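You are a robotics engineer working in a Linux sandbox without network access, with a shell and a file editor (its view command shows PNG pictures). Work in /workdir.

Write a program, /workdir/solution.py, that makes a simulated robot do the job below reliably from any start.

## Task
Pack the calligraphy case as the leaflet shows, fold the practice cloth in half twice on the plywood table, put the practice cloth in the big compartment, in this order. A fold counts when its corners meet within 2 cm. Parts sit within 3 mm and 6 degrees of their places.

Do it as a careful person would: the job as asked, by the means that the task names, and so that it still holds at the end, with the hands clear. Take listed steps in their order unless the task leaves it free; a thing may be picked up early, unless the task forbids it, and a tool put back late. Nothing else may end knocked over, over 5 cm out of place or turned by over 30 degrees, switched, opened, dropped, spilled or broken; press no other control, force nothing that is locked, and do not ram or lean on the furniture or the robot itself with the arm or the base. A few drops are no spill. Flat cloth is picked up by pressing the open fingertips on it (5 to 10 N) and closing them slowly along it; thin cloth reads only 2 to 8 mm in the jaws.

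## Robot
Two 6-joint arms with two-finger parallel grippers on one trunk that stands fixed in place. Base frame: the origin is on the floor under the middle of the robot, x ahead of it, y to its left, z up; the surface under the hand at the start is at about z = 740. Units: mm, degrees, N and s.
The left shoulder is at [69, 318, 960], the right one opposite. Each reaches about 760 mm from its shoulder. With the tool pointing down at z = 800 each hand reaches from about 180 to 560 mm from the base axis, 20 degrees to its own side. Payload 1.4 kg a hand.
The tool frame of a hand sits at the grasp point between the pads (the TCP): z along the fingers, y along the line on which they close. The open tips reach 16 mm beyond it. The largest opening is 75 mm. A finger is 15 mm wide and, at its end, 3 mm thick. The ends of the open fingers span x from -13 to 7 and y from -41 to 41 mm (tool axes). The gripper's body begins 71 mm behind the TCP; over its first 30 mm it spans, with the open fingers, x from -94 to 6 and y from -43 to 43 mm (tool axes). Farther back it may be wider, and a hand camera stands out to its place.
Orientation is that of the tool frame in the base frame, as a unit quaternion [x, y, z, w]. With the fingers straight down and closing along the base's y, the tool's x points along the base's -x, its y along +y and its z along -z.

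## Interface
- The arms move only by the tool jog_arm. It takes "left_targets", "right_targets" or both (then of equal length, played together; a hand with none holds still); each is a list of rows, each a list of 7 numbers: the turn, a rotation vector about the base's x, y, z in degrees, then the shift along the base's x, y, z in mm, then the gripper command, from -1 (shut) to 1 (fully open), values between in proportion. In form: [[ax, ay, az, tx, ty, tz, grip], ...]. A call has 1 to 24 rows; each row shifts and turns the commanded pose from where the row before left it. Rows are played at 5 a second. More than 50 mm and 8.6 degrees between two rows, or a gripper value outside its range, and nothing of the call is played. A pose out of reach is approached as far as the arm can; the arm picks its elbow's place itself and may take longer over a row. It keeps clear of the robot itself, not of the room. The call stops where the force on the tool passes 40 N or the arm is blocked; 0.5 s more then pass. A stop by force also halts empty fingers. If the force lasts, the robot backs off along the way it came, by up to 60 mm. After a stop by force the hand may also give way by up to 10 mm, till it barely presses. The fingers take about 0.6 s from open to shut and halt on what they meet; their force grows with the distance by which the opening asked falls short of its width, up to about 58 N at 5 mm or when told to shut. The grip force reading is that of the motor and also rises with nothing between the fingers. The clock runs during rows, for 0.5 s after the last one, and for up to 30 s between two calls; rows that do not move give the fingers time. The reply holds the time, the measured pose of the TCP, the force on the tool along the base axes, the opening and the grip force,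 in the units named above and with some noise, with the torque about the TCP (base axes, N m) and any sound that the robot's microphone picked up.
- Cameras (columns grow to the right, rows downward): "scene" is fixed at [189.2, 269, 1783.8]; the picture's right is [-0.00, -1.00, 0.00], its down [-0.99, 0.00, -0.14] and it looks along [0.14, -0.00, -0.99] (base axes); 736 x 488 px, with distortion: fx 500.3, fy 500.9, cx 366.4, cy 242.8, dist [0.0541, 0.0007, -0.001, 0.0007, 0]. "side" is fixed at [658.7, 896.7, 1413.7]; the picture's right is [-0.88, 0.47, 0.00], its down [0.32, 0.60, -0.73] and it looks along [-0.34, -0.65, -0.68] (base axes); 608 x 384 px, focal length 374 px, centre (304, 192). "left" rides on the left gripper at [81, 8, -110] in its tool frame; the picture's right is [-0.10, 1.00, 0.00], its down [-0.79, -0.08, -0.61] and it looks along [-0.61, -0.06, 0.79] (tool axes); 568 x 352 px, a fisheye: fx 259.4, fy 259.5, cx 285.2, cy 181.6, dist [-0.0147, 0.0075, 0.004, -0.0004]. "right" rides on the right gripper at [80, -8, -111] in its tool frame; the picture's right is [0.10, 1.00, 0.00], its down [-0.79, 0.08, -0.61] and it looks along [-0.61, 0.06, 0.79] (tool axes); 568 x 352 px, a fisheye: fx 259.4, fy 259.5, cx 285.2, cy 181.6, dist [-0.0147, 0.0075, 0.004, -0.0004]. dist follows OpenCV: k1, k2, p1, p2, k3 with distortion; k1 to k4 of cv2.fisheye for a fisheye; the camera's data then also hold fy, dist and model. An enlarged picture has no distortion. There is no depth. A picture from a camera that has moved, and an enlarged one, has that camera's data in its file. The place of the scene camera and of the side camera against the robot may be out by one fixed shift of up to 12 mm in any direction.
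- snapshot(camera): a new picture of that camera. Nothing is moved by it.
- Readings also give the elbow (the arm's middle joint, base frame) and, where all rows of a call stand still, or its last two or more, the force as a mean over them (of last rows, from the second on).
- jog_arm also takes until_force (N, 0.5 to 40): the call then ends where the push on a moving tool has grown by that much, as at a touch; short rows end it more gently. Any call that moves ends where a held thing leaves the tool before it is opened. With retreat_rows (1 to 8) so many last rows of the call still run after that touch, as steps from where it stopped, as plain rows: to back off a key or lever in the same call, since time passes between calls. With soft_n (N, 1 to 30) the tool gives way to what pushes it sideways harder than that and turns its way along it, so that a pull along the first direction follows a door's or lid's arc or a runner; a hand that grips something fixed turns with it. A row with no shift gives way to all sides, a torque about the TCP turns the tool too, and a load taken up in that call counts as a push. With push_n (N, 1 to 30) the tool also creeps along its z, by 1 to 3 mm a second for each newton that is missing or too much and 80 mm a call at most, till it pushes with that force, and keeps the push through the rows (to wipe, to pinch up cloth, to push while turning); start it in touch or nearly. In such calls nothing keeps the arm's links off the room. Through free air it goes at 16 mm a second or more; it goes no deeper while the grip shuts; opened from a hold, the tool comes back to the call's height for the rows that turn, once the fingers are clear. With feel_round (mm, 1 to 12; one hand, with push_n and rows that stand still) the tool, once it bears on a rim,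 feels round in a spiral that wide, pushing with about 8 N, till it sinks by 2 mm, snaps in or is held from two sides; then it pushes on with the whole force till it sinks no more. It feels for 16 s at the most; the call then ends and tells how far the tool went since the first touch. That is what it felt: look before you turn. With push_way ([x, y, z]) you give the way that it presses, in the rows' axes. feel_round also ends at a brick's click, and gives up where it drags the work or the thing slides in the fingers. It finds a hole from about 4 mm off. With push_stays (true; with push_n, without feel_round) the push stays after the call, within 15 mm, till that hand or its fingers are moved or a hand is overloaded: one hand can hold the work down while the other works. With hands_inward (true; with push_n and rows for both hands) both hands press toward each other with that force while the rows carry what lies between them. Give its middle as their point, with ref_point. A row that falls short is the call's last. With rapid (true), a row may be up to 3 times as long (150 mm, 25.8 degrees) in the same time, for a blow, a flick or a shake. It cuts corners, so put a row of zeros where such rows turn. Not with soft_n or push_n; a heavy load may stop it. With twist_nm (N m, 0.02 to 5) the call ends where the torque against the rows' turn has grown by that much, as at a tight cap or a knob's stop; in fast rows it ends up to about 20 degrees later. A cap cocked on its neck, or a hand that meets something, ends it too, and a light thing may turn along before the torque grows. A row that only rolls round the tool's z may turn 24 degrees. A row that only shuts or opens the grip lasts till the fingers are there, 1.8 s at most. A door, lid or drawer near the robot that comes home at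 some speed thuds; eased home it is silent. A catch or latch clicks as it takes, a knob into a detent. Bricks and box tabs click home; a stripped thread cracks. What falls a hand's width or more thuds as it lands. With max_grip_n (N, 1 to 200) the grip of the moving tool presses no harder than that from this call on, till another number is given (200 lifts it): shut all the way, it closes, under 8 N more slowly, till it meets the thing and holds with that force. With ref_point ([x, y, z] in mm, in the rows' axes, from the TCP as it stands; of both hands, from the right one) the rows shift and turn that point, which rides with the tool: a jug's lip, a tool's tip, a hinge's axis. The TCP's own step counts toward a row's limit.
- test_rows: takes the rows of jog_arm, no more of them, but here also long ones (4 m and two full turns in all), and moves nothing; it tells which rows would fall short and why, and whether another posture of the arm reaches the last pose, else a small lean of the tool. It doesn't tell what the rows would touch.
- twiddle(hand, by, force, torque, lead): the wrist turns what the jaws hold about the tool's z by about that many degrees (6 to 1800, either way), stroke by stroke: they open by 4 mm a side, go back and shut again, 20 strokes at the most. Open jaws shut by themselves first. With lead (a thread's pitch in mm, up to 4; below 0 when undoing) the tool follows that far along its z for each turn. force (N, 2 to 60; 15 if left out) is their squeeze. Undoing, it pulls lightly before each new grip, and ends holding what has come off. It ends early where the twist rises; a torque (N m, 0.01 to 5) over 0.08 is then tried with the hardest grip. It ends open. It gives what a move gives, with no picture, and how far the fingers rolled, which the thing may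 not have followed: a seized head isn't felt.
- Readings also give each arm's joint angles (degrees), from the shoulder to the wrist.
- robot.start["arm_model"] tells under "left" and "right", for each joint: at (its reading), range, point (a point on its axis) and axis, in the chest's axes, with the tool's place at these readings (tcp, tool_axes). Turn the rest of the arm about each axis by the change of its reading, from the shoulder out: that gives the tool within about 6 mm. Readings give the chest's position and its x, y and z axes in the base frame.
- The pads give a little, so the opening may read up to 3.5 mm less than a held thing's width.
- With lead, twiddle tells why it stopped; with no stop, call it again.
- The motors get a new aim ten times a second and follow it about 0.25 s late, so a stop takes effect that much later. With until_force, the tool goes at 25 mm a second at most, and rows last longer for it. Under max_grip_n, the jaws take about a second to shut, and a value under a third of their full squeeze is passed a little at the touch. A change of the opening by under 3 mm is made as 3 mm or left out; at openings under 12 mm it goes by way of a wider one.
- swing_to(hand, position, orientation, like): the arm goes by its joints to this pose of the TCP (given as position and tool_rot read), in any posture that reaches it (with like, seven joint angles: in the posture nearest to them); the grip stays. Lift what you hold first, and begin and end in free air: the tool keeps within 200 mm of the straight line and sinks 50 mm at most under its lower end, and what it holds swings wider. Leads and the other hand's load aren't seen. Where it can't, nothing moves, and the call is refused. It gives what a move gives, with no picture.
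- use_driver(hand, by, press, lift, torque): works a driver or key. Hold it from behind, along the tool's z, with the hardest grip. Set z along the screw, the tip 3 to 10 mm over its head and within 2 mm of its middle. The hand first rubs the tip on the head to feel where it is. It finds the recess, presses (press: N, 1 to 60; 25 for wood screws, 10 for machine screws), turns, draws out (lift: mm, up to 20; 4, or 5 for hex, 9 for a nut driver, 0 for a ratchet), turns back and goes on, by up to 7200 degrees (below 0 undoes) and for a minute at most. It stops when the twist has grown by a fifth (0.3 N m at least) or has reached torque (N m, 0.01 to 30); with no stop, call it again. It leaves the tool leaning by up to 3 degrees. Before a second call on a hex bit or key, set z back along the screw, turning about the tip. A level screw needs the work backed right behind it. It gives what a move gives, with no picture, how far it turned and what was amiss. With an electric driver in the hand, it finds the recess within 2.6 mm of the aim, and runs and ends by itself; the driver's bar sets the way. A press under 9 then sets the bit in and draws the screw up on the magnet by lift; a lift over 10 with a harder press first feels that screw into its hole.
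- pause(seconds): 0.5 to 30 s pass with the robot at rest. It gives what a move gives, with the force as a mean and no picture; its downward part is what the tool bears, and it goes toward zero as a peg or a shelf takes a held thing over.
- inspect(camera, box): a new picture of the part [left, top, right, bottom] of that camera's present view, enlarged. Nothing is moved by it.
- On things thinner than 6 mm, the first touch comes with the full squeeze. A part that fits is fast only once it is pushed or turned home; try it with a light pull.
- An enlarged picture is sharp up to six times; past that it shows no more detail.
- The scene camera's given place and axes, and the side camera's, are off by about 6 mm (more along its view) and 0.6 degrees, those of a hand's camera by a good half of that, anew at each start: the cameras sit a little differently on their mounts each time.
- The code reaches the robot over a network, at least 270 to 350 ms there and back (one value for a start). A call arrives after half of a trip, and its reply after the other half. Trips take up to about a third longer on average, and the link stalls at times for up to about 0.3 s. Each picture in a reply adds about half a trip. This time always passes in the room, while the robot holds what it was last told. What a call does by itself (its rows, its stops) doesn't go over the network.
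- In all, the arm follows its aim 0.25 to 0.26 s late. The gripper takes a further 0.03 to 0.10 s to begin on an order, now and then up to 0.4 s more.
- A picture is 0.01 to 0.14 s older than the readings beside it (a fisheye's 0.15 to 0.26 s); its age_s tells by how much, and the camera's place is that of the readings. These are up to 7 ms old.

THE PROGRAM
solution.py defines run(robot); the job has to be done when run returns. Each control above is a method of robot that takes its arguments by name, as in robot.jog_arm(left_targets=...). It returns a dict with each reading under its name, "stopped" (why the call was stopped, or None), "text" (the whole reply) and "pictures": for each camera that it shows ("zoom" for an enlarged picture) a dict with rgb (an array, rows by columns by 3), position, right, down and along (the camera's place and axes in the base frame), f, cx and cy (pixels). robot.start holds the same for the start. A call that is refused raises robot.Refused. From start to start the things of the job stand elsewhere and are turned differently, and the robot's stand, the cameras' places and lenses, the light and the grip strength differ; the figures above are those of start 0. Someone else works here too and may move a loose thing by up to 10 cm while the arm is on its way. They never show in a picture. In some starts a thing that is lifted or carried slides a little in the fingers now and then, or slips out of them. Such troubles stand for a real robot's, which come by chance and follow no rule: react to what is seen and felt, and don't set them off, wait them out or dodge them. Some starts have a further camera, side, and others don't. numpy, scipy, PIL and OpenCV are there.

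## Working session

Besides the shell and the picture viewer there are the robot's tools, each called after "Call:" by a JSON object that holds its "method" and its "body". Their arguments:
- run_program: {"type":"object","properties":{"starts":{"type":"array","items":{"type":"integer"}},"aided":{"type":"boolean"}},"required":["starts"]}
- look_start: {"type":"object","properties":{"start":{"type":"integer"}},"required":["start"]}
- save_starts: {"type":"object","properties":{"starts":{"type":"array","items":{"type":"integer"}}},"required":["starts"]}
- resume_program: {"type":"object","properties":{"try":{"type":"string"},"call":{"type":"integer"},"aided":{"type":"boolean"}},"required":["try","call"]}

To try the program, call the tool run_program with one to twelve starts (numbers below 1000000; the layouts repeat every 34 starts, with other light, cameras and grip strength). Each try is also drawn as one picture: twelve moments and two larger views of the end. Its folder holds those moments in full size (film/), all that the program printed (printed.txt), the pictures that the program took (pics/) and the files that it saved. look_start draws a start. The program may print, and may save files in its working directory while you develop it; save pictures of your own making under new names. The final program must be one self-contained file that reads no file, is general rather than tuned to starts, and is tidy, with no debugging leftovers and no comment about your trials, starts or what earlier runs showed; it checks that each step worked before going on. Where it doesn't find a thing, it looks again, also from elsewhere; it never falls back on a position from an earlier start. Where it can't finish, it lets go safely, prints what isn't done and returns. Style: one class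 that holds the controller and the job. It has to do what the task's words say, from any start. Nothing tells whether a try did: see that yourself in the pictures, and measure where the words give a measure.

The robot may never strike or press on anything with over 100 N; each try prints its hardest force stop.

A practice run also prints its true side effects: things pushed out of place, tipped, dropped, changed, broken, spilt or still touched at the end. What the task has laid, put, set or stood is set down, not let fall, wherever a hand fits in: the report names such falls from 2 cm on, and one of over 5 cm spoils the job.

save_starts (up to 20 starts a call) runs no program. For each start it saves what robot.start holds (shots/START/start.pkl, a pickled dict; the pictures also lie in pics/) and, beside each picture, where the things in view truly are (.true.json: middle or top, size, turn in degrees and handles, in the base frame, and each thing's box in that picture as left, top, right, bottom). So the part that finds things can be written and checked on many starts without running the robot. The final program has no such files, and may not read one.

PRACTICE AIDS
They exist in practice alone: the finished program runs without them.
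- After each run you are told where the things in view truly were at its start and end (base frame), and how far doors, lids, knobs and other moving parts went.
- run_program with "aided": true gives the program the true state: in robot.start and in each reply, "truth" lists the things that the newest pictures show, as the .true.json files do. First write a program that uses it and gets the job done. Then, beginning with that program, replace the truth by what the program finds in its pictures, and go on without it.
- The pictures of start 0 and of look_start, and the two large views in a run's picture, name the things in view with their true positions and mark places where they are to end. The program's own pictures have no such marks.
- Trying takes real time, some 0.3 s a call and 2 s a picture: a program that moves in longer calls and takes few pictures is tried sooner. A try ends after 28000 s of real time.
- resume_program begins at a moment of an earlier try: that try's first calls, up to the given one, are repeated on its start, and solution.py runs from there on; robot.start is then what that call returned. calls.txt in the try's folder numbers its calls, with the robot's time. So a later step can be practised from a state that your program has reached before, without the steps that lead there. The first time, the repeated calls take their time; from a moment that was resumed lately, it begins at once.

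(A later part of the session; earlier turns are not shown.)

```bash
cd /workdir && cat src/10_geometry.py src/30_things.py src/90_run.py src/50_find.py
```

```text
"""Pack the calligraphy case, fold the practice cloth twice and lay it in the big compartment.

The scene camera defines the world, with the table top at z = TABLE. Each arm is calibrated
against that world from what its own camera sees, and stays so through a Kalman filter. Things are
measured by fitting the edges of their solid models to the pictures. The left hand brings each part
to the big compartment, where the right hand takes it over and seats it. Both hands fold the cloth.

Units are mm, degrees and N. Poses are 4 x 4 matrices; most helpers also take stacks of them.
"""
from functools import partial
from types import SimpleNamespace as Record

import cv2
import numpy as np
from scipy.ndimage import gaussian_filter1d
from scipy.spatial import ConvexHull
from scipy.spatial.transform import Rotation

cv2.setNumThreads(1)

X, Y, Z = 0, 1, 2
TABLE = 740.0
UP = np.array([0.0, 0.0, 1.0])


# ---------------------------------------------------------------------------------------- geometry

def norm(v):
    return np.linalg.norm(v, axis=-1)


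def unit(v):
    return v / np.maximum(norm(v), 1e-9)[..., None]


def turn(axis, angle):
    a = np.radians(np.asarray(angle, float))
    T = np.broadcast_to(np.eye(4), a.shape + (4, 4)).copy()
    i, j = (axis + 1) % 3, (axis + 2) % 3
    T[..., i, i] = T[..., j, j] = np.cos(a)
    T[..., j, i], T[..., i, j] = np.sin(a), -np.sin(a)
    return T


def shift(p):
    p = np.asarray(p, float)
    T = np.broadcast_to(np.eye(4), p.shape[:-1] + (4, 4)).copy()
    T[..., :3, 3] = p
    return T


def lift(height):
    return shift(np.multiply.outer(height, UP))


def origin(T):
    return T[..., :3, 3]


def inverse(T):
    out = np.broadcast_to(np.eye(4), T.shape).copy()
    out[..., :3, :3] = np.swapaxes(T[..., :3, :3], -1, -2)
    out[..., :3, 3] = -np.einsum('...ji,...j->...i', T[..., :3, :3], origin(T))
    return out


def apply(T, points):
    """One point or an array of points, carried by one pose or by each of a stack."""
    points = np.asarray(points, float)
    offset = origin(T) if points.ndim == 1 else origin(T)[..., None, :]
    return points @ np.swapaxes(T[..., :3, :3], -1, -2) + offset


def twist(v):
    """The pose of a rotation vector followed by a shift."""
    T = shift(v[3:])
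    T[:3, :3] = Rotation.from_rotvec(v[:3], degrees=True).as_matrix()
    return T


def untwist(T):
    turned = Rotation.from_matrix(T[..., :3, :3]).as_rotvec(degrees=True)
    return np.concatenate([turned, origin(T)], -1)


def heading(v):
    return np.degrees(np.arctan2(v[..., 1], v[..., 0]))


def angle_between(a, b):
    return np.degrees(np.arccos(np.clip((unit(a) * unit(b)).sum(-1), -1, 1)))


def grid(*axes):
    """All combinations of the given values, one array for each argument."""
    return [a.ravel() for a in np.meshgrid(*axes, indexing='ij')]


# -------------------------------------------------------------------------------------- kinematics

SIDE = {'left': 1, 'right': -1}
DOWN = turn(Y, 180)
JOINT_AXES = (Z, Y, Y, Y, X, Z)
LINKS = ((20, 0, 0), (0, 0, 264), (245, 0, 60), (0, 0, -74), (0, 0, 0))
WRIST = np.array([-44.0, 0.0, -166.3])
JOINT_LOW = np.array([-135.0, -84, -64, -173, -82, -113])
JOINT_HIGH = np.array([135.0, 113, 81, -7, 82, 113])
PARKED = np.array([75.0, 10, 0, -12, 0, 0])

# How far a command must lead a joint to move it against its friction, backward and forward, and
# the stiffness of the joints in N m a radian.
LEADS = np.array([[-0.35, -1.27, -0.9, -0.72, -0.72, -0.7], [0.35, 0.93, 0.66, 0.72, 0.72, 0.7]])
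STIFFNESS = np.array([80.0, 80, 80, 10, 10, 10])

# An arm's errors, six numbers each: joint offsets, their local part, bending under the hand's
# weight, backlash, the place of the shoulder and the place of the tool.
OFFSET, LOCAL, BEND, LASH, BASE, TOOL = (slice(k, k + 6) for k in range(0, 36, 6))
ERROR_MEAN = np.r_[np.zeros(12), 0, 0, 0, 0.65, 0.65, 0, -0.18, -0.1, -0.03, -0.2, -0.2, -0.45,
                   np.zeros(12)]
ERROR_SPREAD = np.r_[1, 1.5, 1.5, 2.5, 2, 2, 0.08, 0.1, 0.1, 0.2, 0.2, 0.25,
                     0, 0.05, 0.05, 0.25, 0.3, 0, 0.04, 0.05, 0.05, 0.1, 0.1, 0.2,
                     0.7, 0.9, 0.3, 9, 6, 5, 0.4, 0.4, 0.4, 2, 2, 4]


def shoulder(hand):
    return np.array([60.0, 300.0 * SIDE[hand], 960.0])


def chain(hand, q):
    """The frames of the six joints and of the tool."""
    frames = [shift(shoulder(hand)) @ turn(Z, q[..., 0])]
    for j, link in enumerate(LINKS, 1):
        frames.append(frames[-1] @ shift(link) @ turn(JOINT_AXES[j], q[..., j]))
    return frames + [frames[-1] @ DOWN @ shift(-WRIST)]


def forward(hand, q):
    return chain(hand, q)[-1]


def backward(hand, T):
    """The joint angles of a tool pose, with the elbow up; NaN out of reach."""
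    wrist = apply(T, WRIST) - shoulder(hand)
    azimuth = heading(wrist)
    M = turn(Z, -azimuth) @ T @ DOWN
    sway = np.arcsin(np.clip(-M[..., 1, 2], -1, 1))
    pitch = np.arctan2(M[..., 0, 2], M[..., 2, 2])
    roll = np.arctan2(M[..., 1, 0], M[..., 1, 1])
    out = norm(wrist[..., :2]) - 20 + 74 * np.sin(pitch)
    up = wrist[..., 2] + 74 * np.cos(pitch)
    upper, fore, span = 264.0, np.hypot(245, 60), np.hypot(out, up)
    with np.errstate(invalid='ignore'):
        rise = np.arccos((upper ** 2 + span ** 2 - fore ** 2) / (2 * upper * span))
        bend = np.arccos((upper ** 2 + fore ** 2 - span ** 2) / (2 * upper * fore))
    q1 = np.pi / 2 - np.arctan2(up, out) - rise
    q2 = np.pi / 2 + np.arctan2(60, 245) - bend
    return np.degrees(np.stack([np.radians(azimuth), q1, q2, pitch - q1 - q2, sway, roll], -1))


def levers(hand, q, point):
    """How far a point in tool axes rises for a radian of each joint."""
    frames = chain(hand, q)
    point = apply(frames[-1], point)
    return np.stack([np.cross(F[..., :3, axis], point - origin(F))[..., 2]
                     for F, axis in zip(frames, JOINT_AXES)], -1)


def joint_errors(hand, q, errors):
    """What the links' true angles differ from the readings by, backlash aside."""
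    return errors[OFFSET] + errors[LOCAL] - errors[BEND] * levers(hand, q, WRIST + 75 * UP) / 100


def stand(hand, errors):
    return shift(shoulder(hand)) @ twist(errors[BASE]) @ shift(-shoulder(hand))


def true_pose(hand, links, errors):
    """Where the tool truly is at these true angles of the links."""
    return stand(hand, errors) @ forward(hand, links) @ twist(errors[TOOL])


def true_links(hand, T, errors):
    return backward(hand, inverse(stand(hand, errors)) @ T @ inverse(twist(errors[TOOL])))


def hand_pose(position, yaw=0, tilt=0):
    """The tool turned by yaw from closing along y, its fingers tilted away from its camera."""
    return shift(position) @ turn(Z, yaw) @ turn(Y, -np.asarray(tilt, float)) @ DOWN


# ------------------------------------------------------------------------------------------ things

INSERT = 22.0
FLOOR = 4.0
BOARD_TOP = 9.0
COMPARTMENT = np.array([0.0, 95.0, FLOOR])
HOVER = 35.0
FINGER = ((16, -5.9, 5.3, 0, 3), (-9.3, -26.8, 6.3, 0.34, 6.4), (-45.5, -56.8, 6.3, 2.5, 21.3),
          (-71, -94, 6.3, 3.5, 22))
POCKETS = [(rectangle(213.3, 14, INSERT, (0, y)), 5) for y in (-9, -39)]
POCKETS += [(rectangle(92, 18, INSERT, (x, -73)), 6.5) for x in (56, -56)]
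POCKETS += [(rectangle(87, 54, INSERT, (-64, -136)), 10), (rectangle(22, 22, INSERT, (24, -164)), 10),
            (circle(24, INSERT, (86, -138)), 10), (circle(17, INSERT, (24, -117)), 10)]


def case_shape():
    """The case, from the middle of its underside, with the big compartment toward +y."""
    walls = [block(4.5, 375, 0, 26, (s * 122.4, 0)) for s in (1, -1)]
    walls += [block(240.3, 4.5, 0, 26, (0, s * 185.25)) for s in (1, -1)]
    inside = [block(240.3, 190, 0, INSERT, (0, -88)), block(240.3, 176, 0, FLOOR, (0, 95))]
    return make_shape(walls + inside, [(rim, UP, 1) for rim, _ in POCKETS])


def finger_solids(gap, grown=0.0):
    """The two fingers in tool axes, from their cross sections: z, x from, x to, y from, y to."""
    return [np.array([[x, side * (gap / 2 + y), z + grown]
                      for z, x0, x1, y0, y1 in pair
                      for x in (x0 - grown, x1 + grown) for y in (y0 - grown, y1 + grown)])
            for pair in zip(FINGER, FINGER[1:]) for side in (1, -1)]


def finger_outline(gap):
    """The fingers' ends as dark silhouettes, without the seams between their sections."""
    shape = make_shape(finger_solids(gap))
    low, high = np.sort([shape.a[:, 2], shape.b[:, 2]], 0)
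    kept = (low > -50) & ((high > low) | (low > 0))
    for key in ('a', 'b', 'n1', 'n2'):
        setattr(shape, key, getattr(shape, key)[kept])
    shape.sharp, shape.polarity = np.zeros(kept.sum(), bool), np.ones(kept.sum())
    return shape


def gripper_blocker(gap):
    return make_shape(finger_solids(gap, 1.5) + [block(120, 130, -120, -60, (-44, 0))])


def hand_points(gap, opening=0.0):
    """Points on the hand in tool axes, as it opens from a gap, and how far each stays off things."""
    points = []
    for z in (16, 10, 2, -9, -21, -33, -45, -58):
        x0, x1, y0, y1 = (np.interp(-z, -np.array(FINGER)[:, 0], c) for c in np.array(FINGER).T[1:])
        points += [(x, side * (gap / 2 + y), z) for side in (1, -1)
                   for y in np.linspace(y0 + 1, y1 + opening / 2, 2 + (opening > 14))
                   for x in np.linspace(x0, x1, 2 + int((x1 - x0) / 16))]
    for axes in ((np.linspace(-94, 10, 5), np.linspace(-62, 62, 6), (-64, -120)),
                 ((69, 93), (-20, 0, 20), (-96, -122)), ((-80, -10), (-40, 40), (-190,))):
        points += list(zip(*grid(*axes)))
    points = np.array(points, float)
    return points, np.interp(-points[:, 2], (-16, 60), (0.3, 7))


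def grasps(tips, width, spins=(0, 180), angles=np.arange(-30, 53, 7.5), frame=np.eye(4), cost=0.0):
    """Tool poses in a part's axes that close on it with the fingertips at one of the given points.

    The tool is spun about the frame's z from closing along its y, then tilted about the line on
    which it closes. From above, the tips' lower corner is at the point. With a wider range of
    angles the tips go a little beyond it.
    """
    tip, spin, angle = grid(np.arange(len(tips)), spins, angles)
    T = frame @ hand_pose(np.zeros(3), spin, angle)
    if np.ptp(angles) < 90:
        T = lift(5.6 * np.abs(T[:, 2, 0])) @ T @ lift(-16)
    else:
        T = T @ lift(-12)
    return [Record(pose=shift(tips[k]) @ pose, width=width, span=width, cost=cost + 2 * k)
            for k, pose in zip(tip, T)]


def askew(part, grasp):
    """Tool poses turned, rolled or drawn back from a grasp on a resting part, and what each costs.

    The part turns into the square grasp as the fingers close.
    """
    T = part.pose @ grasp.pose
    pivot = shift(apply(T, 16 * UP)) @ turn(Z, heading(T[:3, Y]))
    yaw, roll, back = grid(np.arange(-30, 31, 10), np.arange(-24, 25, 8), (0, 4, 8))
    change = turn(Z, yaw) @ turn(Y, roll)
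    tips = apply(inverse(pivot) @ T, [(0, side * (grasp.width / 2 + 7), 16) for side in (1, -1)])
    rise = tips[:, 2].min() - apply(change, tips)[..., 2].min(1)
    poses = lift(rise + 0.4 * back) @ pivot @ change @ inverse(pivot) @ T @ lift(-0.6 * back)
    return poses, 4 + (yaw / 7) ** 2 + (roll / 5) ** 2 + back


def straddled(part, grasp, T):
    """The grasp made from a tool pose askew of it; None if the fingers would miss the part."""
    x, y, z = apply(inverse(T) @ part.pose, part.skin).T
    edge = np.interp(-z, -np.array(FINGER)[:, 0], np.array(FINGER)[:, 1])
    across = apply(inverse(grasp.pose), part.skin)[:, 1]
    gripped = (z < 12) & (x > edge + 1) & (x < 5)
    if not all((gripped & (side * across > grasp.width / 2 - 1)).any() for side in (1, -1)):
        return None
    passed = y[(z < 18) & (x > edge - 3) & (x < 9)]
    pose = inverse(part.pose) @ T @ shift((0, (passed.min() + passed.max()) / 2, 0))
    return Record(pose=pose, width=grasp.width, span=np.ptp(passed), cost=grasp.cost)


def make_part(name, solids, marks, colours, seats, holds, stances, symmetry, mass, base=None, drop=0,
              hollow=False):
    """A part, described from the middle of its underside and used from its centre.

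    It belongs at one of the seats, on its base part or else in the case. The stances are the ways
    in which it can rest, upright first. It repeats so many times in a turn about its z (0: round).
    It is let go drop above its seat.
    """
    height = np.vstack(solids)[:, 2].max()
    down = lift(-height / 2)
    shape = make_shape([apply(down, s) for s in solids], [(apply(down, p), n, n is UP) for p, n in marks])
    for hold in holds:
        hold.pose = down @ hold.pose
    return Record(name=name, shape=shape, skin=skin(shape, 3), radius=norm(shape.points).max(),
                  height=height, colours=colours, grasps=holds, stances=stances, symmetry=symmetry,
                  mass=mass, base=base, drop=drop, hollow=hollow,
                  depth=(11 if base else INSERT) - seats[0][2],
                  seats=[shift(seat) @ lift(height / 2) for seat in seats],
                  pose=None, packed=False, missed=[])


def make_parts():
    """The parts in the order of the leaflet."""
    upright, on_side, on_end = np.eye(4), turn(X, 90), turn(Y, 90)
    around, all_round = np.arange(0, 360, 30), np.arange(-180, 180, 7.5)

    def at(*heights):
        return [(0, 0, z) for z in heights]

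    def bands(radius, *heights):
        return [(circle(radius, z), None) for z in heights]

    def brush(name, colours, y):
        along = lift(6) @ turn(Y, 90)
        solid = apply(along, lathe((6, -105), (6, 77), (4.2, 92), (0.6, 105), count=16))
        ferrule = [(apply(along, circle(6, x, count=16)), None) for x in (57, 67.5)]
        holds = grasps([(x, 0, 1.5) for x in (-8, -28, 12)], 12)
        return make_part(name, [solid], ferrule, colours, [(0.5, y, INSERT - 5)], holds, [upright],
                         1, 0.03, drop=4.5)

    def weight():
        holds = grasps([(0, 0, 3.5), (0, 0, 9), (-12, 0, 9), (12, 0, 9)], 16)
        ends = [(x, 0, 9) for x in (26, -26)]
        holds += grasps(ends, 16, angles=all_round, cost=12)
        holds += grasps(ends, 18, angles=all_round, frame=on_side, cost=12)
        part = make_part('paperweight', [block(90, 16, 0, 18)], [], ['brass'],
                         [(x, -73, INSERT - 6.5) for x in (56, -56)], holds, [upright, on_end, on_side], 2, 0.3)
        part.shape.polished, part.shape.rounded = True, 1.0
        return part

    pot = make_part('paste pot', [lathe((23, 0), (23, 22))],
                    [(circle(18.9, 22), UP), *bands(23, 4.7, 8.75)], ['paste', 'white'],
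                    [(86, -138, INSERT - 10)], grasps(at(6, 12.5), 46, around), [upright], 0, 0.07,
                    hollow=True)
    stone = make_part('ink stone', [block(85, 52, 0, 22)], [(rectangle(73.5, 40.5, 22), UP)],
                      ['slate'], [(-64, -136, INSERT - 10)],
                      grasps([(0, 0, 6), (0, 0, 12.5), (-12, 0, 8), (12, 0, 8)], 52), [upright], 2, 0.3,
                      hollow=True)
    pot_cover = make_part('pot cover', [lathe((17, 0), (17, 6.7)),
                                        lathe((23, 6.7), (23, 10.7), (6, 15.9)),
                                        lathe((6, 15.9), (7.25, 25.5), (5, 29))], [], ['blue'],
                          [(0, 0, 11 - 6.7)], grasps(at(17.5), 14.5, around), [upright], 0, 0.03, pot)
    stone_cover = make_part('stone cover', [block(85, 52, 8.5, 17), block(71, 38, 0, 8.5)], [],
                            ['rosewood'], [(0, 0, 11 - 8.5)],
                            grasps([(0, 0, 5), (0, 0, 9.5), (-12, 0, 6), (12, 0, 6)], 52),
                            [upright], 2, 0.07, stone)
    stone_cover.shape.rounded = 0.9
    seal = make_part('seal', [block(20, 20, 0, 56)], [], ['jade'],
                     [(24, -164, INSERT - 10)],
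                     grasps(at(34, 41), 20, (0, 90, 180, 270))
                     + grasps(at(40, 28, 16), 20, (0, 90, 180, 270), all_round, cost=10),
                     [upright, on_end], 4, 0.08)
    bottle = make_part('ink bottle', [lathe((16, 0), (16, 45.7), (9, 52.8)), lathe((9.4, 52.8), (9.4, 66))],
                       bands(16, 13.9, 23.4, 29.2, 39), ['black', 'cream'], [(24, -117, INSERT - 10)],
                       grasps(at(30), 32, around) + grasps(at(54), 18.8, around, cost=4)
                       + grasps(at(36), 32, around[::3], all_round, cost=10),
                       [upright, on_end], 0, 0.08)
    return [brush('beige brush', ['bamboo', 'white'], -9),
            brush('brown brush', ['ebony', 'tuft'], -39),
            weight(), weight(), pot, stone, pot_cover, stone_cover, seal, bottle]


CASE = case_shape()
BOARD = make_shape([block(330, 240, 0, BOARD_TOP)])
RAILS = make_shape([block(10, length, BOARD_TOP, top, (x, y)) for x in (-70, 30)
                    for length, y, top in ((78, 33, 18), (12, 0, 21), (26, 33, 21), (12, 66, 21))])
LEAFLET = make_shape([np.array([(x, y, z) for x, z in ((-5, 0), (195, 0), (185, 265))
                                for y in (-216, 216)], float)])
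TRUNK = make_shape([block(246, 846, 0, 860, (40, 0)), block(130, 740, 0, 1000, (50, 0))])



    # ------------------------------------------------------------------------------- the whole job

    def withdraw(self):
        """Set down whatever a hand still holds, open both and take them clear."""
        for hand, arm in self.arms.items():
            if arm.grip < 1 and arm.gap < 60:
                points = hand_points(arm.gap)[0]
                if arm.held:
                    points = np.vstack([points, apply(arm.hold, arm.held.skin)])
                room = headroom(self.obstacles(arm.held), apply(self.tool(hand), points)).min()
                if arm.held or arm.grip < -0.9:
                    self.move({hand: self.raised(hand, self.tool(hand), -max(room - 1, 0))}, 8)
                    self.release(hand, min(arm.gap + 16, 75))
        for hand in SIDE:
            self.park(hand, 50)

    def do(self):
        """Work through the steps; where one fails, let go and tell what is left."""
        steps = [('find the case and the parts', self.prepare),
                 *((f'pack the {part.name}', partial(self.pack, part)) for part in self.parts),
                 ('fold the cloth twice', self.fold),
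                 ('put the cloth in the big compartment', self.stow)]
        try:
            while steps:
                steps[0][1]()
                steps.pop(0)
        except (RuntimeError, self.robot.Refused) as trouble:
            print(f'Stopped: {trouble}. Not done: {", ".join(name for name, _ in steps)}.')
        self.withdraw()


def run(robot):
    Job(robot).do()

    def prepare(self):
        for hand in SIDE:
            self.swing(hand, forward(hand, PARKED * [SIDE[hand], 1, 1, 1, 1, 1]))
        self.survey()
        for hand in ('right', 'left'):
            self.calibrate(hand)
            self.park(hand, 20)
        for part in self.parts:
            if part.pose is None:
                self.seek(part)

    # ------------------------------------------------------------------------------- finding parts

    def look(self, hand):
        """A picture from a hand, set right by the case and the board, and whether those were seen."""
        arm, view = self.arms[hand], self.hand_view(hand)
        if arm.held:
            arm.held.pose = self.tool(hand) @ arm.hold
        view.placed = self.localise(hand, view, self.landmarks(), self.bodies())
        if arm.held:
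            arm.held.pose = self.tool(hand) @ arm.hold
        return view

    def search(self, part, view, enlarge, best=Record(merit=0.65, pose=None)):
        """Seek a part all over the table in a picture, to better a fit; without any it has no pose."""
        others = self.bodies(part)
        field, blanked = height_field(others), [*others, self.leaflet]
        ranked = sorted((guesses(part, view, spot, part.radius, 3, field, blanked)[0]
                         for spot in colour_spots(part, view, self.table, blanked)),
                        key=lambda guess: -guess.score)
        tried = []
        for guess in ranked:
            spot = origin(guess.pose)
            if guess.score > 0.15 and best.merit < 1 and all(norm(spot - old) > 15 for old in tried):
                tried.append(spot)
                close = self.scene_view(spot, 240 + 1.5 * part.radius) if enlarge else view
                best = best_of([best, recognise(part, close, spot, 12, field, others)])
        part.pose = best.pose

    def survey(self):
        """Find the furniture and the loose parts from above."""
        for hand in SIDE:
            if self.table is not None:
                self.park(hand)
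        before = self.case.pose
        whole = self.find_furniture()
        loose = [part for part in self.parts
                 if not part.packed and all(part is not arm.held for arm in self.arms.values())]
        for part in self.parts:
            if part.packed:
                part.pose = self.case.pose @ inverse(before) @ part.pose
        for part in loose:
            part.pose = None
        for part in loose:
            self.search(part, whole, True)

    def seek(self, part):
        """Look for a lost part from above, then through the hands' cameras."""
        self.survey()
        spots = [('left', self.board, (0, 0, 0)), ('right', self.case, (0, -60, 0)),
                 ('left', self.board, (0, -260, 0)), ('right', self.case, (0, 180, 0)),
                 ('left', self.board, (-120, 100, 0)), ('left', self.board, (160, 60, 0))]
        for hand, body, spot in spots:
            if part.pose is None:
                self.take_turn(hand)
                self.travel(hand, self.gaze(hand, apply(body.pose, spot), 170, tilt=-5), 75)
                self.search(part, self.look(hand), False)
        if part.pose is None:
            raise RuntimeError(f'the {part.name} was not found')

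    def inspect_part(self, hand, part, sure=0.6):
        """Measure a resting part from close by. It is left without a pose if no fit is that sure."""
        view, others = self.look(hand), self.bodies(part)
        fit = recognise(part, view, origin(part.pose), 15, height_field(others), others, part.pose)
        if fit.merit < 0.9:
            self.search(part, view, False, Record(merit=max(0.85, fit.merit + 0.2),
                                                  pose=fit.pose if fit.merit > sure else None))
```

```bash
cd /workdir && cat src/40_control.py
```

```text
class Job:
    """The controller of the robot and the job that it does."""

    def __init__(self, robot):
        self.robot = robot
        self.random = np.random.default_rng(0)
        self.arms = {hand: self.new_arm(hand) for hand in SIDE}
        self.overhead = Record(pose=camera_pose(robot.start['pictures']['scene']))
        self.whites = {}
        self.case, self.board, self.rails, self.leaflet = (
            Record(shape=shape, pose=None) for shape in (CASE, BOARD, RAILS, LEAFLET))
        self.trunk = Record(shape=TRUNK, pose=np.eye(4))
        self.table = self.cloth = None
        self.parts = make_parts()

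    # ---------------------------------------------------------------------------------------- arms

    def new_arm(self, hand):
        start = self.robot.start
        pose = self.read_pose(start, hand)
        mount = inverse(pose) @ camera_pose(start['pictures'][hand])
        return Record(command=pose, q=backward(hand, pose), slack=np.zeros(6), grip=1.0,
                      gap=start[hand + '_finger_gap'], errors=ERROR_MEAN.copy(),
                      doubt=np.diag(ERROR_SPREAD ** 2), leads=LEADS.copy(), given_mount=mount,
                      mount=mount, held=None, hold=None, astray=False)

    @staticmethod
    def read_pose(reply, hand):
        T = shift(reply[hand + '_position'])
        T[:3, :3] = Rotation.from_quat(reply[hand + '_tool_rot']).as_matrix()
        return T

    def links(self, hand, errors=None):
        """The true angles of an arm's links."""
        arm = self.arms[hand]
        errors = arm.errors if errors is None else errors
        return arm.q + joint_errors(hand, arm.q, errors) + errors[LASH] * arm.slack

    def tool(self, hand):
        return true_pose(hand, self.links(hand), self.arms[hand].errors)

    def readings_for(self, hand, links):
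        errors = self.arms[hand].errors
        return links - joint_errors(hand, links - joint_errors(hand, links, errors), errors)

    def reach_margin(self, hand, T):
        """Degrees left to the nearest joint limit at these tool poses; negative out of reach."""
        errors = self.arms[hand].errors
        q = true_links(hand, T, errors) - errors[OFFSET]
        return np.nan_to_num(np.minimum(q - JOINT_LOW, JOINT_HIGH - q).min(-1), nan=-90.0)

    def note(self, reply):
        """Take over the readings of a reply. The local calibration fades with the way gone."""
        for hand, arm in self.arms.items():
            q = backward(hand, self.read_pose(reply, hand))
            gone = q - arm.q
            arm.q, arm.gap = q, reply[hand + '_finger_gap']
            kept = np.ones(36)
            kept[LOCAL] = np.exp(-norm(gone) / 50 - min(norm(gone), 1) / 12)
            arm.errors = arm.errors * kept
            arm.doubt = arm.doubt * np.outer(kept, kept) + np.diag((1 - kept ** 2) * ERROR_SPREAD ** 2)
        return reply

    def swing(self, hand, T):
        """Go through free air to a pose as it is read; this also fixes the commanded pose."""
        arm = self.arms[hand]
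        before = arm.q
        try:
            self.note(self.robot.swing_to(hand=hand, position=origin(T).tolist(),
                                          orientation=Rotation.from_matrix(T[:3, :3]).as_quat().tolist()))
            arm.command, arm.astray = T, False
            arm.slack = np.clip(arm.slack + (arm.q - before) / 0.25, -1, 1)
        except self.robot.Refused:
            q = backward(hand, T)
            self.move({hand: true_pose(hand, q + joint_errors(hand, q, arm.errors), arm.errors)})
            arm.astray = True

    @staticmethod
    def rows(start, poses, grip):
        before = np.concatenate([start[None], poses[:-1]])
        return np.c_[untwist(poses @ inverse(before))[:, :3], origin(poses) - origin(before),
                     np.broadcast_to(grip, len(poses))]

    def send(self, commands, grips=None, **options):
        """Play commanded poses, a row each, for one hand or both. False if they fell short.

        A stop makes the measured poses the commanded ones, for both arms.
        """
        rows = {hand: self.rows(self.arms[hand].command, poses, (grips or {}).get(hand, self.arms[hand].grip))
                for hand, poses in commands.items()}
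        count = len(next(iter(commands.values())))
        for part in np.array_split(np.arange(count), -(-count // 24)):
            reply = self.note(self.robot.jog_arm(
                **{hand + '_targets': rows[hand][part].tolist() for hand in rows}, **options))
            short = 'out of reach' in reply['text']
            for hand, arm in self.arms.items():
                if hand in rows:
                    arm.command, arm.grip = commands[hand][part[-1]], float(rows[hand][part[-1], 6])
                    arm.astray |= short or 'push_n' in options
                if reply['stopped'] or short and hand in rows:
                    arm.command = forward(hand, arm.q)
            if reply['stopped'] or short:
                return False
        return True

    def allowed(self, hand, *poses):
        """Whether the robot would let the tool go to these poses; it keeps well clear of its own body."""
        arm = self.arms[hand]
        aims = self.readings_for(hand, true_links(hand, shift((-5, 0, 0)) @ poses[::-1], arm.errors))
        if np.isnan(aims).any():
            return True
        poses = forward(hand, np.vstack([np.linspace(backward(hand, arm.command), aims[0], 7)[1:], aims[1:]]))
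        reply = self.robot.test_rows(**{hand + '_targets': self.rows(arm.command, poses, arm.grip).tolist()})
        return "robot's body" not in reply['text']

    def move(self, paths, pace=30.0, grips=None, learn=False, press=0.0):
        """Take one hand or both through true tool poses, by at most pace mm a row.

        Each joint's command leads it by its friction and by what the load makes it sag, so that it
        arrives where it should. Slow moves through free air can teach the leads.
        """
        ways, counts = {}, 1
        for hand, path in paths.items():
            way = true_links(hand, np.reshape(path, (-1, 4, 4)), self.arms[hand].errors)
            if self.reach_margin(hand, np.reshape(path, (-1, 4, 4))).min() < -2.5:
                raise RuntimeError(f'a pose is out of the {hand} arm\'s reach')
            ways[hand] = way = np.vstack([self.links(hand), way])
            poses = forward(hand, way)
            steps = untwist(inverse(poses[:-1]) @ poses[1:])
            need = np.max([norm(steps[:, 3:]), 5 * norm(steps[:, :3]),
                           4 * np.abs(np.diff(way, axis=0)).max(1)], 0)
            counts = np.maximum(counts, np.ceil(need / pace).astype(int))
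        aims = {}
        for hand, way in ways.items():
            arm = self.arms[hand]
            links = np.vstack([np.linspace(a, b, n + 1)[1:] for a, b, n in zip(way, way[1:], counts)])
            sense, offsets = np.zeros(6), []
            for leg in np.diff(way, axis=0):
                sense = np.where(np.abs(leg) > 0.04, np.sign(leg), sense)
                arm.slack = np.where(sense == 0, arm.slack, sense)
                lead = (arm.leads[0] * (1 - sense) + arm.leads[1] * (1 + sense)) / 2
                offsets.append(lead - arm.errors[LASH] * arm.slack)
            aim = self.readings_for(hand, links) + np.repeat(offsets, counts, 0)
            if arm.held:
                torque = arm.held.mass * 9.81 * levers(hand, links, origin(arm.hold)) / 1000
                aim += np.degrees(torque / STIFFNESS)
            aim -= np.degrees(press * levers(hand, links, 16 * UP) / 1000 / STIFFNESS)
            aim = np.clip(aim, JOINT_LOW + 0.3, JOINT_HIGH - 0.3)
            aims[hand] = np.vstack([backward(hand, arm.command), aim, aim[-1]])
        before = {hand: self.arms[hand].q for hand in ways}
        done = self.send(self.within_row_limits(aims), grips)
        for hand, way in ways.items() if done and learn else ():
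            arm, leg, short = self.arms[hand], way[-1] - way[-2], way[-1] - self.links(hand)
            stuck = (np.abs(arm.q - before[hand]) < 0.04) & (short * leg > 0) & (np.abs(short) > 0.08)
            more = np.where(stuck, 0.22 * np.sign(short), 0.35 * np.clip(short, -0.6, 0.6))
            arm.leads = LEADS * np.clip((arm.leads + more * [leg < -0.3, leg > 0.3]) / LEADS, 0.4, 2.2)
        return done

    @staticmethod
    def within_row_limits(aims):
        """Commanded poses along joint angles, with every step that is too long for a row halved."""
        while True:
            poses = {hand: forward(hand, q) for hand, q in aims.items()}
            steps = np.array([untwist(inverse(T[:-1]) @ T[1:]) for T in poses.values()])
            long = np.flatnonzero(((norm(steps[..., :3]) > 8.4) | (norm(steps[..., 3:]) > 49)).any(0))
            if not len(long):
                return {hand: T[1:] for hand, T in poses.items()}
            aims = {hand: np.insert(q, long + 1, (q[long] + q[long + 1]) / 2, 0)
                    for hand, q in aims.items()}

    def set_gap(self, hand, gap, rows=1, **options):
        """Open or shut the fingers to a gap, over so many rows, with the arm at rest."""
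        arm = self.arms[hand]
        grips = np.linspace(arm.grip, np.clip(gap / 37.5 - 1, -1, 1), rows + 1)[1:]
        return self.send({hand: np.repeat(arm.command[None], rows, 0)}, {hand: grips}, **options)

    def bodies(self, but=None):
        """The things whose places are known."""
        things = [self.case, self.board, self.rails, *self.parts]
        return [thing for thing in things if thing.pose is not None and thing is not but]

    def obstacles(self, but=None):
        return widened(height_field([*self.bodies(but), self.leaflet, self.trunk]), 2)

    def raised(self, hand, T, height):
        """The pose that much higher, and tilted or drawn inward where the arm needs that."""
        bearing = turn(Z, heading(origin(T) - shoulder(hand)))
        lean, inward = grid(np.arange(-30, 61, 2), (0, 0.3, 0.6))
        poses = (shift(origin(T)) @ bearing @ shift(height * np.c_[-inward, 0 * lean, 1 + 0 * lean])
                 @ turn(Y, -lean) @ inverse(bearing) @ shift(-origin(T)) @ T)
        cost = np.abs(lean) + 60 * inward - 100 * np.minimum(self.reach_margin(hand, poses), 2.5)
        return poses[cost.argmin()]

    def route(self, hand, T):
        """The lowest and straightest way to a pose that keeps the hand and its load clear.

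        A long way also clears the tallest part, wherever someone may have put that.
        """
        arm, here = self.arms[hand], self.tool(hand)
        field = np.maximum(self.obstacles(arm.held), TABLE + 68 * (norm(origin(T - here)[:2]) > 60))
        points = hand_points(arm.gap, 75 - arm.gap)[0]
        if arm.held:
            points = np.vstack([points, apply(arm.hold, arm.held.skin[:300])])
        best = (-np.inf, None)
        for rise, inward in sorted(zip(*grid(np.arange(0, 200, 10), (0, 50, 100, 150))), key=sum):
            level = min(here[2, 3], T[2, 3]) + rise
            path = [self.raised(hand, E, level - E[2, 3]) if level > E[2, 3] else E for E in (here, T)]
            if inward:
                middle = true_pose(hand, true_links(hand, np.array(path), arm.errors).mean(0), arm.errors)
                path.insert(1, shift(inward * unit((shoulder(hand) - origin(middle)) * (1, 1, 0))) @ middle)
            if self.reach_margin(hand, np.array(path)).min() > -2:
                links = true_links(hand, np.array(path), arm.errors)
                way = np.linspace(links[:-1], links[1:], 24).reshape(-1, 6)
                room = headroom(field, apply(true_pose(hand, way, arm.errors), points)).min()
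                if room > best[0] + 3 or room > 16:
                    best = room, path
                if room > 16:
                    break
        return [*(best[1] or []), T]

    def travel(self, hand, T, gap=None):
        """Go to a pose through free air. If the command has gone astray, fix it on arrival."""
        arm = self.arms[hand]
        grips = None if gap is None else {hand: min(gap / 37.5 - 1, 1)}
        done = self.move({hand: self.route(hand, T)}, 24 if arm.held else 36, grips)
        if done and (arm.astray or norm(origin(self.tool(hand) - T)) > 9):
            self.swing(hand, forward(hand, arm.q))
        return done

    def park(self, hand, bearing=PARKED[0]):
        """Take an arm out of the way, to its own side."""
        q = np.r_[SIDE[hand] * bearing, PARKED[1:]]
        arm = self.arms[hand]
        if np.abs(arm.q - q)[1:4].max() > 8 or SIDE[hand] * arm.q[0] < bearing - 8:
            self.travel(hand, true_pose(hand, q, arm.errors))

    # ------------------------------------------------------------------------------------- cameras

    def scene_view(self, centre=None, width=None):
        """A picture from above: all of it, or enlarged so that it spans width mm about a point."""
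        if centre is None:
            picture = self.robot.snapshot(camera='scene')['pictures']['scene']
            return make_view(picture, self.overhead, white=self.whites.get('scene'))
        lens = self.robot.start['pictures']['scene']
        size = np.array(lens['rgb'].shape[1::-1], float)
        seen = apply(inverse(self.overhead.pose), centre)
        box = size * np.clip(width * lens['f'] / seen[2] / size[0], 1 / 6, 1)
        corner = np.clip(pixels(lens, seen) - box / 2, 0, size - box)
        reply = self.robot.inspect(camera='scene', box=np.r_[corner, corner + box].astype(int).tolist())
        picture = reply['pictures']['zoom']
        given = inverse(camera_pose(lens)) @ camera_pose(picture)
        return make_view(picture, self.overhead, given, self.whites.get('scene'))

    def hand_view(self, hand):
        """A picture from a hand at rest, on a carrier that stands for the tool."""
        arm = self.arms[hand]
        for _ in range(4):
            picture = self.robot.snapshot(camera=hand)['pictures'][hand]
            pose = camera_pose(picture) @ inverse(arm.given_mount)
            crept = norm(origin(pose) - origin(forward(hand, arm.q)))
            arm.q = backward(hand, pose)
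            if crept < 1.0:
                break
        view = make_view(picture, Record(pose=self.tool(hand)), arm.mount, self.whites.get(hand),
                         [gripper_blocker(arm.gap)])
        if view.white is None:
            view.white = self.whites[hand] = white_point(view, self.case)
        return view

    def tool_doubt(self, hand):
        """How the tool's pose varies with the arm's errors, and the covariance that results."""
        arm = self.arms[hand]
        back = inverse(self.tool(hand))
        varied = [true_pose(hand, self.links(hand, e), e) for e in arm.errors + 0.01 * np.eye(36)]
        slope = untwist(back @ np.array(varied)).T / 0.01
        return slope, slope @ arm.doubt @ slope.T + np.diag([0.02] * 3 + [0.05] * 3) ** 2

    def localise(self, hand, view, landmarks, others=()):
        """Find the tool's pose from the landmarks in its picture and calibrate the arm with it."""
        arm, tool = self.arms[hand], view.carrier
        slope, doubt = self.tool_doubt(hand)
        expected, best = tool.pose, None
        spread = np.sqrt(np.diag(doubt))
        blur = view.picture['f'] * (np.radians(spread[:3].max()) + spread[3:].max() / 250)
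        span = float(np.clip(2 * blur, 4, 30))
        for attempt in range(16 if span > 10 else 4):
            scatter = self.random.multivariate_normal(np.zeros(6), doubt) * min(attempt, 2) * 0.6
            tool.pose = expected @ twist(scatter)
            if span > 10 or attempt:
                u, v = np.degrees(best_slide(view, landmarks, max(span, 10), others) / view.picture['f'])
                tool.pose = tool.pose @ view.mount @ twist([v, -u, 0, 0, 0, 0]) @ inverse(view.mount)
            reaches = [r for r in (10, 7, 5) if r < span or attempt] + [4, 3, 2]
            fit = align([view], landmarks, [unknown(tool, doubt, expected)], reaches, others, 6)
            fit.met, fit.pose = fit.share @ fit.count / max(fit.count.sum(), 1), tool.pose
            if best is None or fit.met > best.met:
                best = fit
            if best.met > 0.75:
                break
        found = best.met > 0.6 and best.count.sum() > 40
        if found:
            gain = arm.doubt @ slope.T
            weight = best.information @ np.linalg.inv(np.eye(6) + doubt @ best.information)
            arm.errors = arm.errors + gain @ np.linalg.solve(doubt, untwist(inverse(expected) @ best.pose))
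            left = arm.doubt - gain @ weight @ gain.T
            arm.doubt = (left + left.T) / 2
        tool.pose = self.tool(hand)
        return found

    def find_mount(self, hand, picture):
        """Fit the camera's place on the hand to the outline of the fingers."""
        arm = self.arms[hand]
        fingers = Record(shape=finger_outline(arm.gap), pose=np.eye(4))
        camera = Record(pose=None)
        view, best = make_view(picture, camera), (0, arm.mount)
        for depth in (0, 3, -3):
            camera.pose = arm.given_mount @ lift(depth)
            slide = best_slide(view, [fingers], 16, spacing=3) * 115 / picture['f']
            camera.pose = camera.pose @ shift([*-slide, 0])
            prior = unknown(camera, [0.3] * 3 + [3] * 3, arm.given_mount)
            fit = align([view], [fingers], [prior], [6, 4, 3, 2, 2], spacing=2)
            best = max(best, (fit.share[0], camera.pose), key=lambda pair: pair[0])
        arm.mount = best[1]
        return best[0]

    # --------------------------------------------------------------------------- case, board, arms

    def find_furniture(self):
        """Locate the case and the board; their known sizes also set the scene camera right."""
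        flat = [1e-3, 1e-3, 3, 20, 20, 1e-3]
        given = self.overhead.pose
        for _ in range(3):
            whole = self.scene_view()
            self.case.pose = find_slab(whole, 240, 366, 24, lambda rgb: tints(rgb)[..., 0])
            self.board.pose = find_slab(whole, 330, 240, BOARD_TOP, lambda rgb: tints(rgb) @ (-1, 1, 0))
            bodies = [self.case, self.board]
            unknowns = [unknown(body, flat) for body in bodies]
            unknowns.append(unknown(self.overhead, [0.5, 0.5, 0.4, 4, 4, 8], given))
            align([whole], bodies, unknowns, [4, 3, 2, 2], spacing=3)
            views = [self.scene_view(origin(body.pose), 600) for body in bodies]
            fit = align(views, bodies, unknowns, [4, 3, 2, 2], spacing=3)
            if fit.share.min() > 0.55:
                self.rails.pose = self.board.pose
                whole.white = self.whites['scene'] = white_point(whole, self.case)
                self.leaflet.pose = find_leaflet(whole, self.case)
                self.table = find_table(whole, bodies)
                return whole
        raise RuntimeError('the case or the parts board was not found')

    def landmarks(self):
        return [self.case, self.board]

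    def gaze(self, hand, target, height, swivel=0.0, tilt=10.0):
        """A tool pose at a height over the table, with the camera looking toward the target."""
        yaw = heading(target - shoulder(hand))
        for back in range(0, 400, 20):
            place = apply(turn(Z, yaw), (-back, 0, 0)) + (*target[:2], TABLE + height)
            T = hand_pose(place, yaw + swivel, tilt)
            if self.reach_margin(hand, T) > 4:
                break
        return T

    def calibrate(self, hand):
        """Show the case to an arm's camera from several poses, then the board to the left one."""
        side, case, board = SIDE[hand], self.case.pose, self.board.pose
        stops = [(apply(case, (-40, 60 * side, 0)), 190, 0, 10),
                 (apply(case, (-60, 40 + 90 * side, 0)), 140, 40 * side, 25),
                 (apply(case, (-30, 70 + 130 * side, 0)), 130, -30 * side, 0)]
        if hand == 'left':
            stops += [(apply(board, (-30, -60, 0)), 190, 0, 10), (apply(board, (0, 0, 0)), 160, 40, 25)]
        found = 0
        for number, stop in enumerate(stops):
            self.swing(hand, self.gaze(hand, *stop))
            self.note(self.robot.pause(seconds=1.0))
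            view = self.hand_view(hand)
            if not number:
                self.find_mount(hand, view.picture)
                view.mount = self.arms[hand].mount
            found += self.localise(hand, view, self.landmarks(), self.bodies())
        if found < 2:
            raise RuntimeError(f'the {hand} camera does not recognise the case')
```

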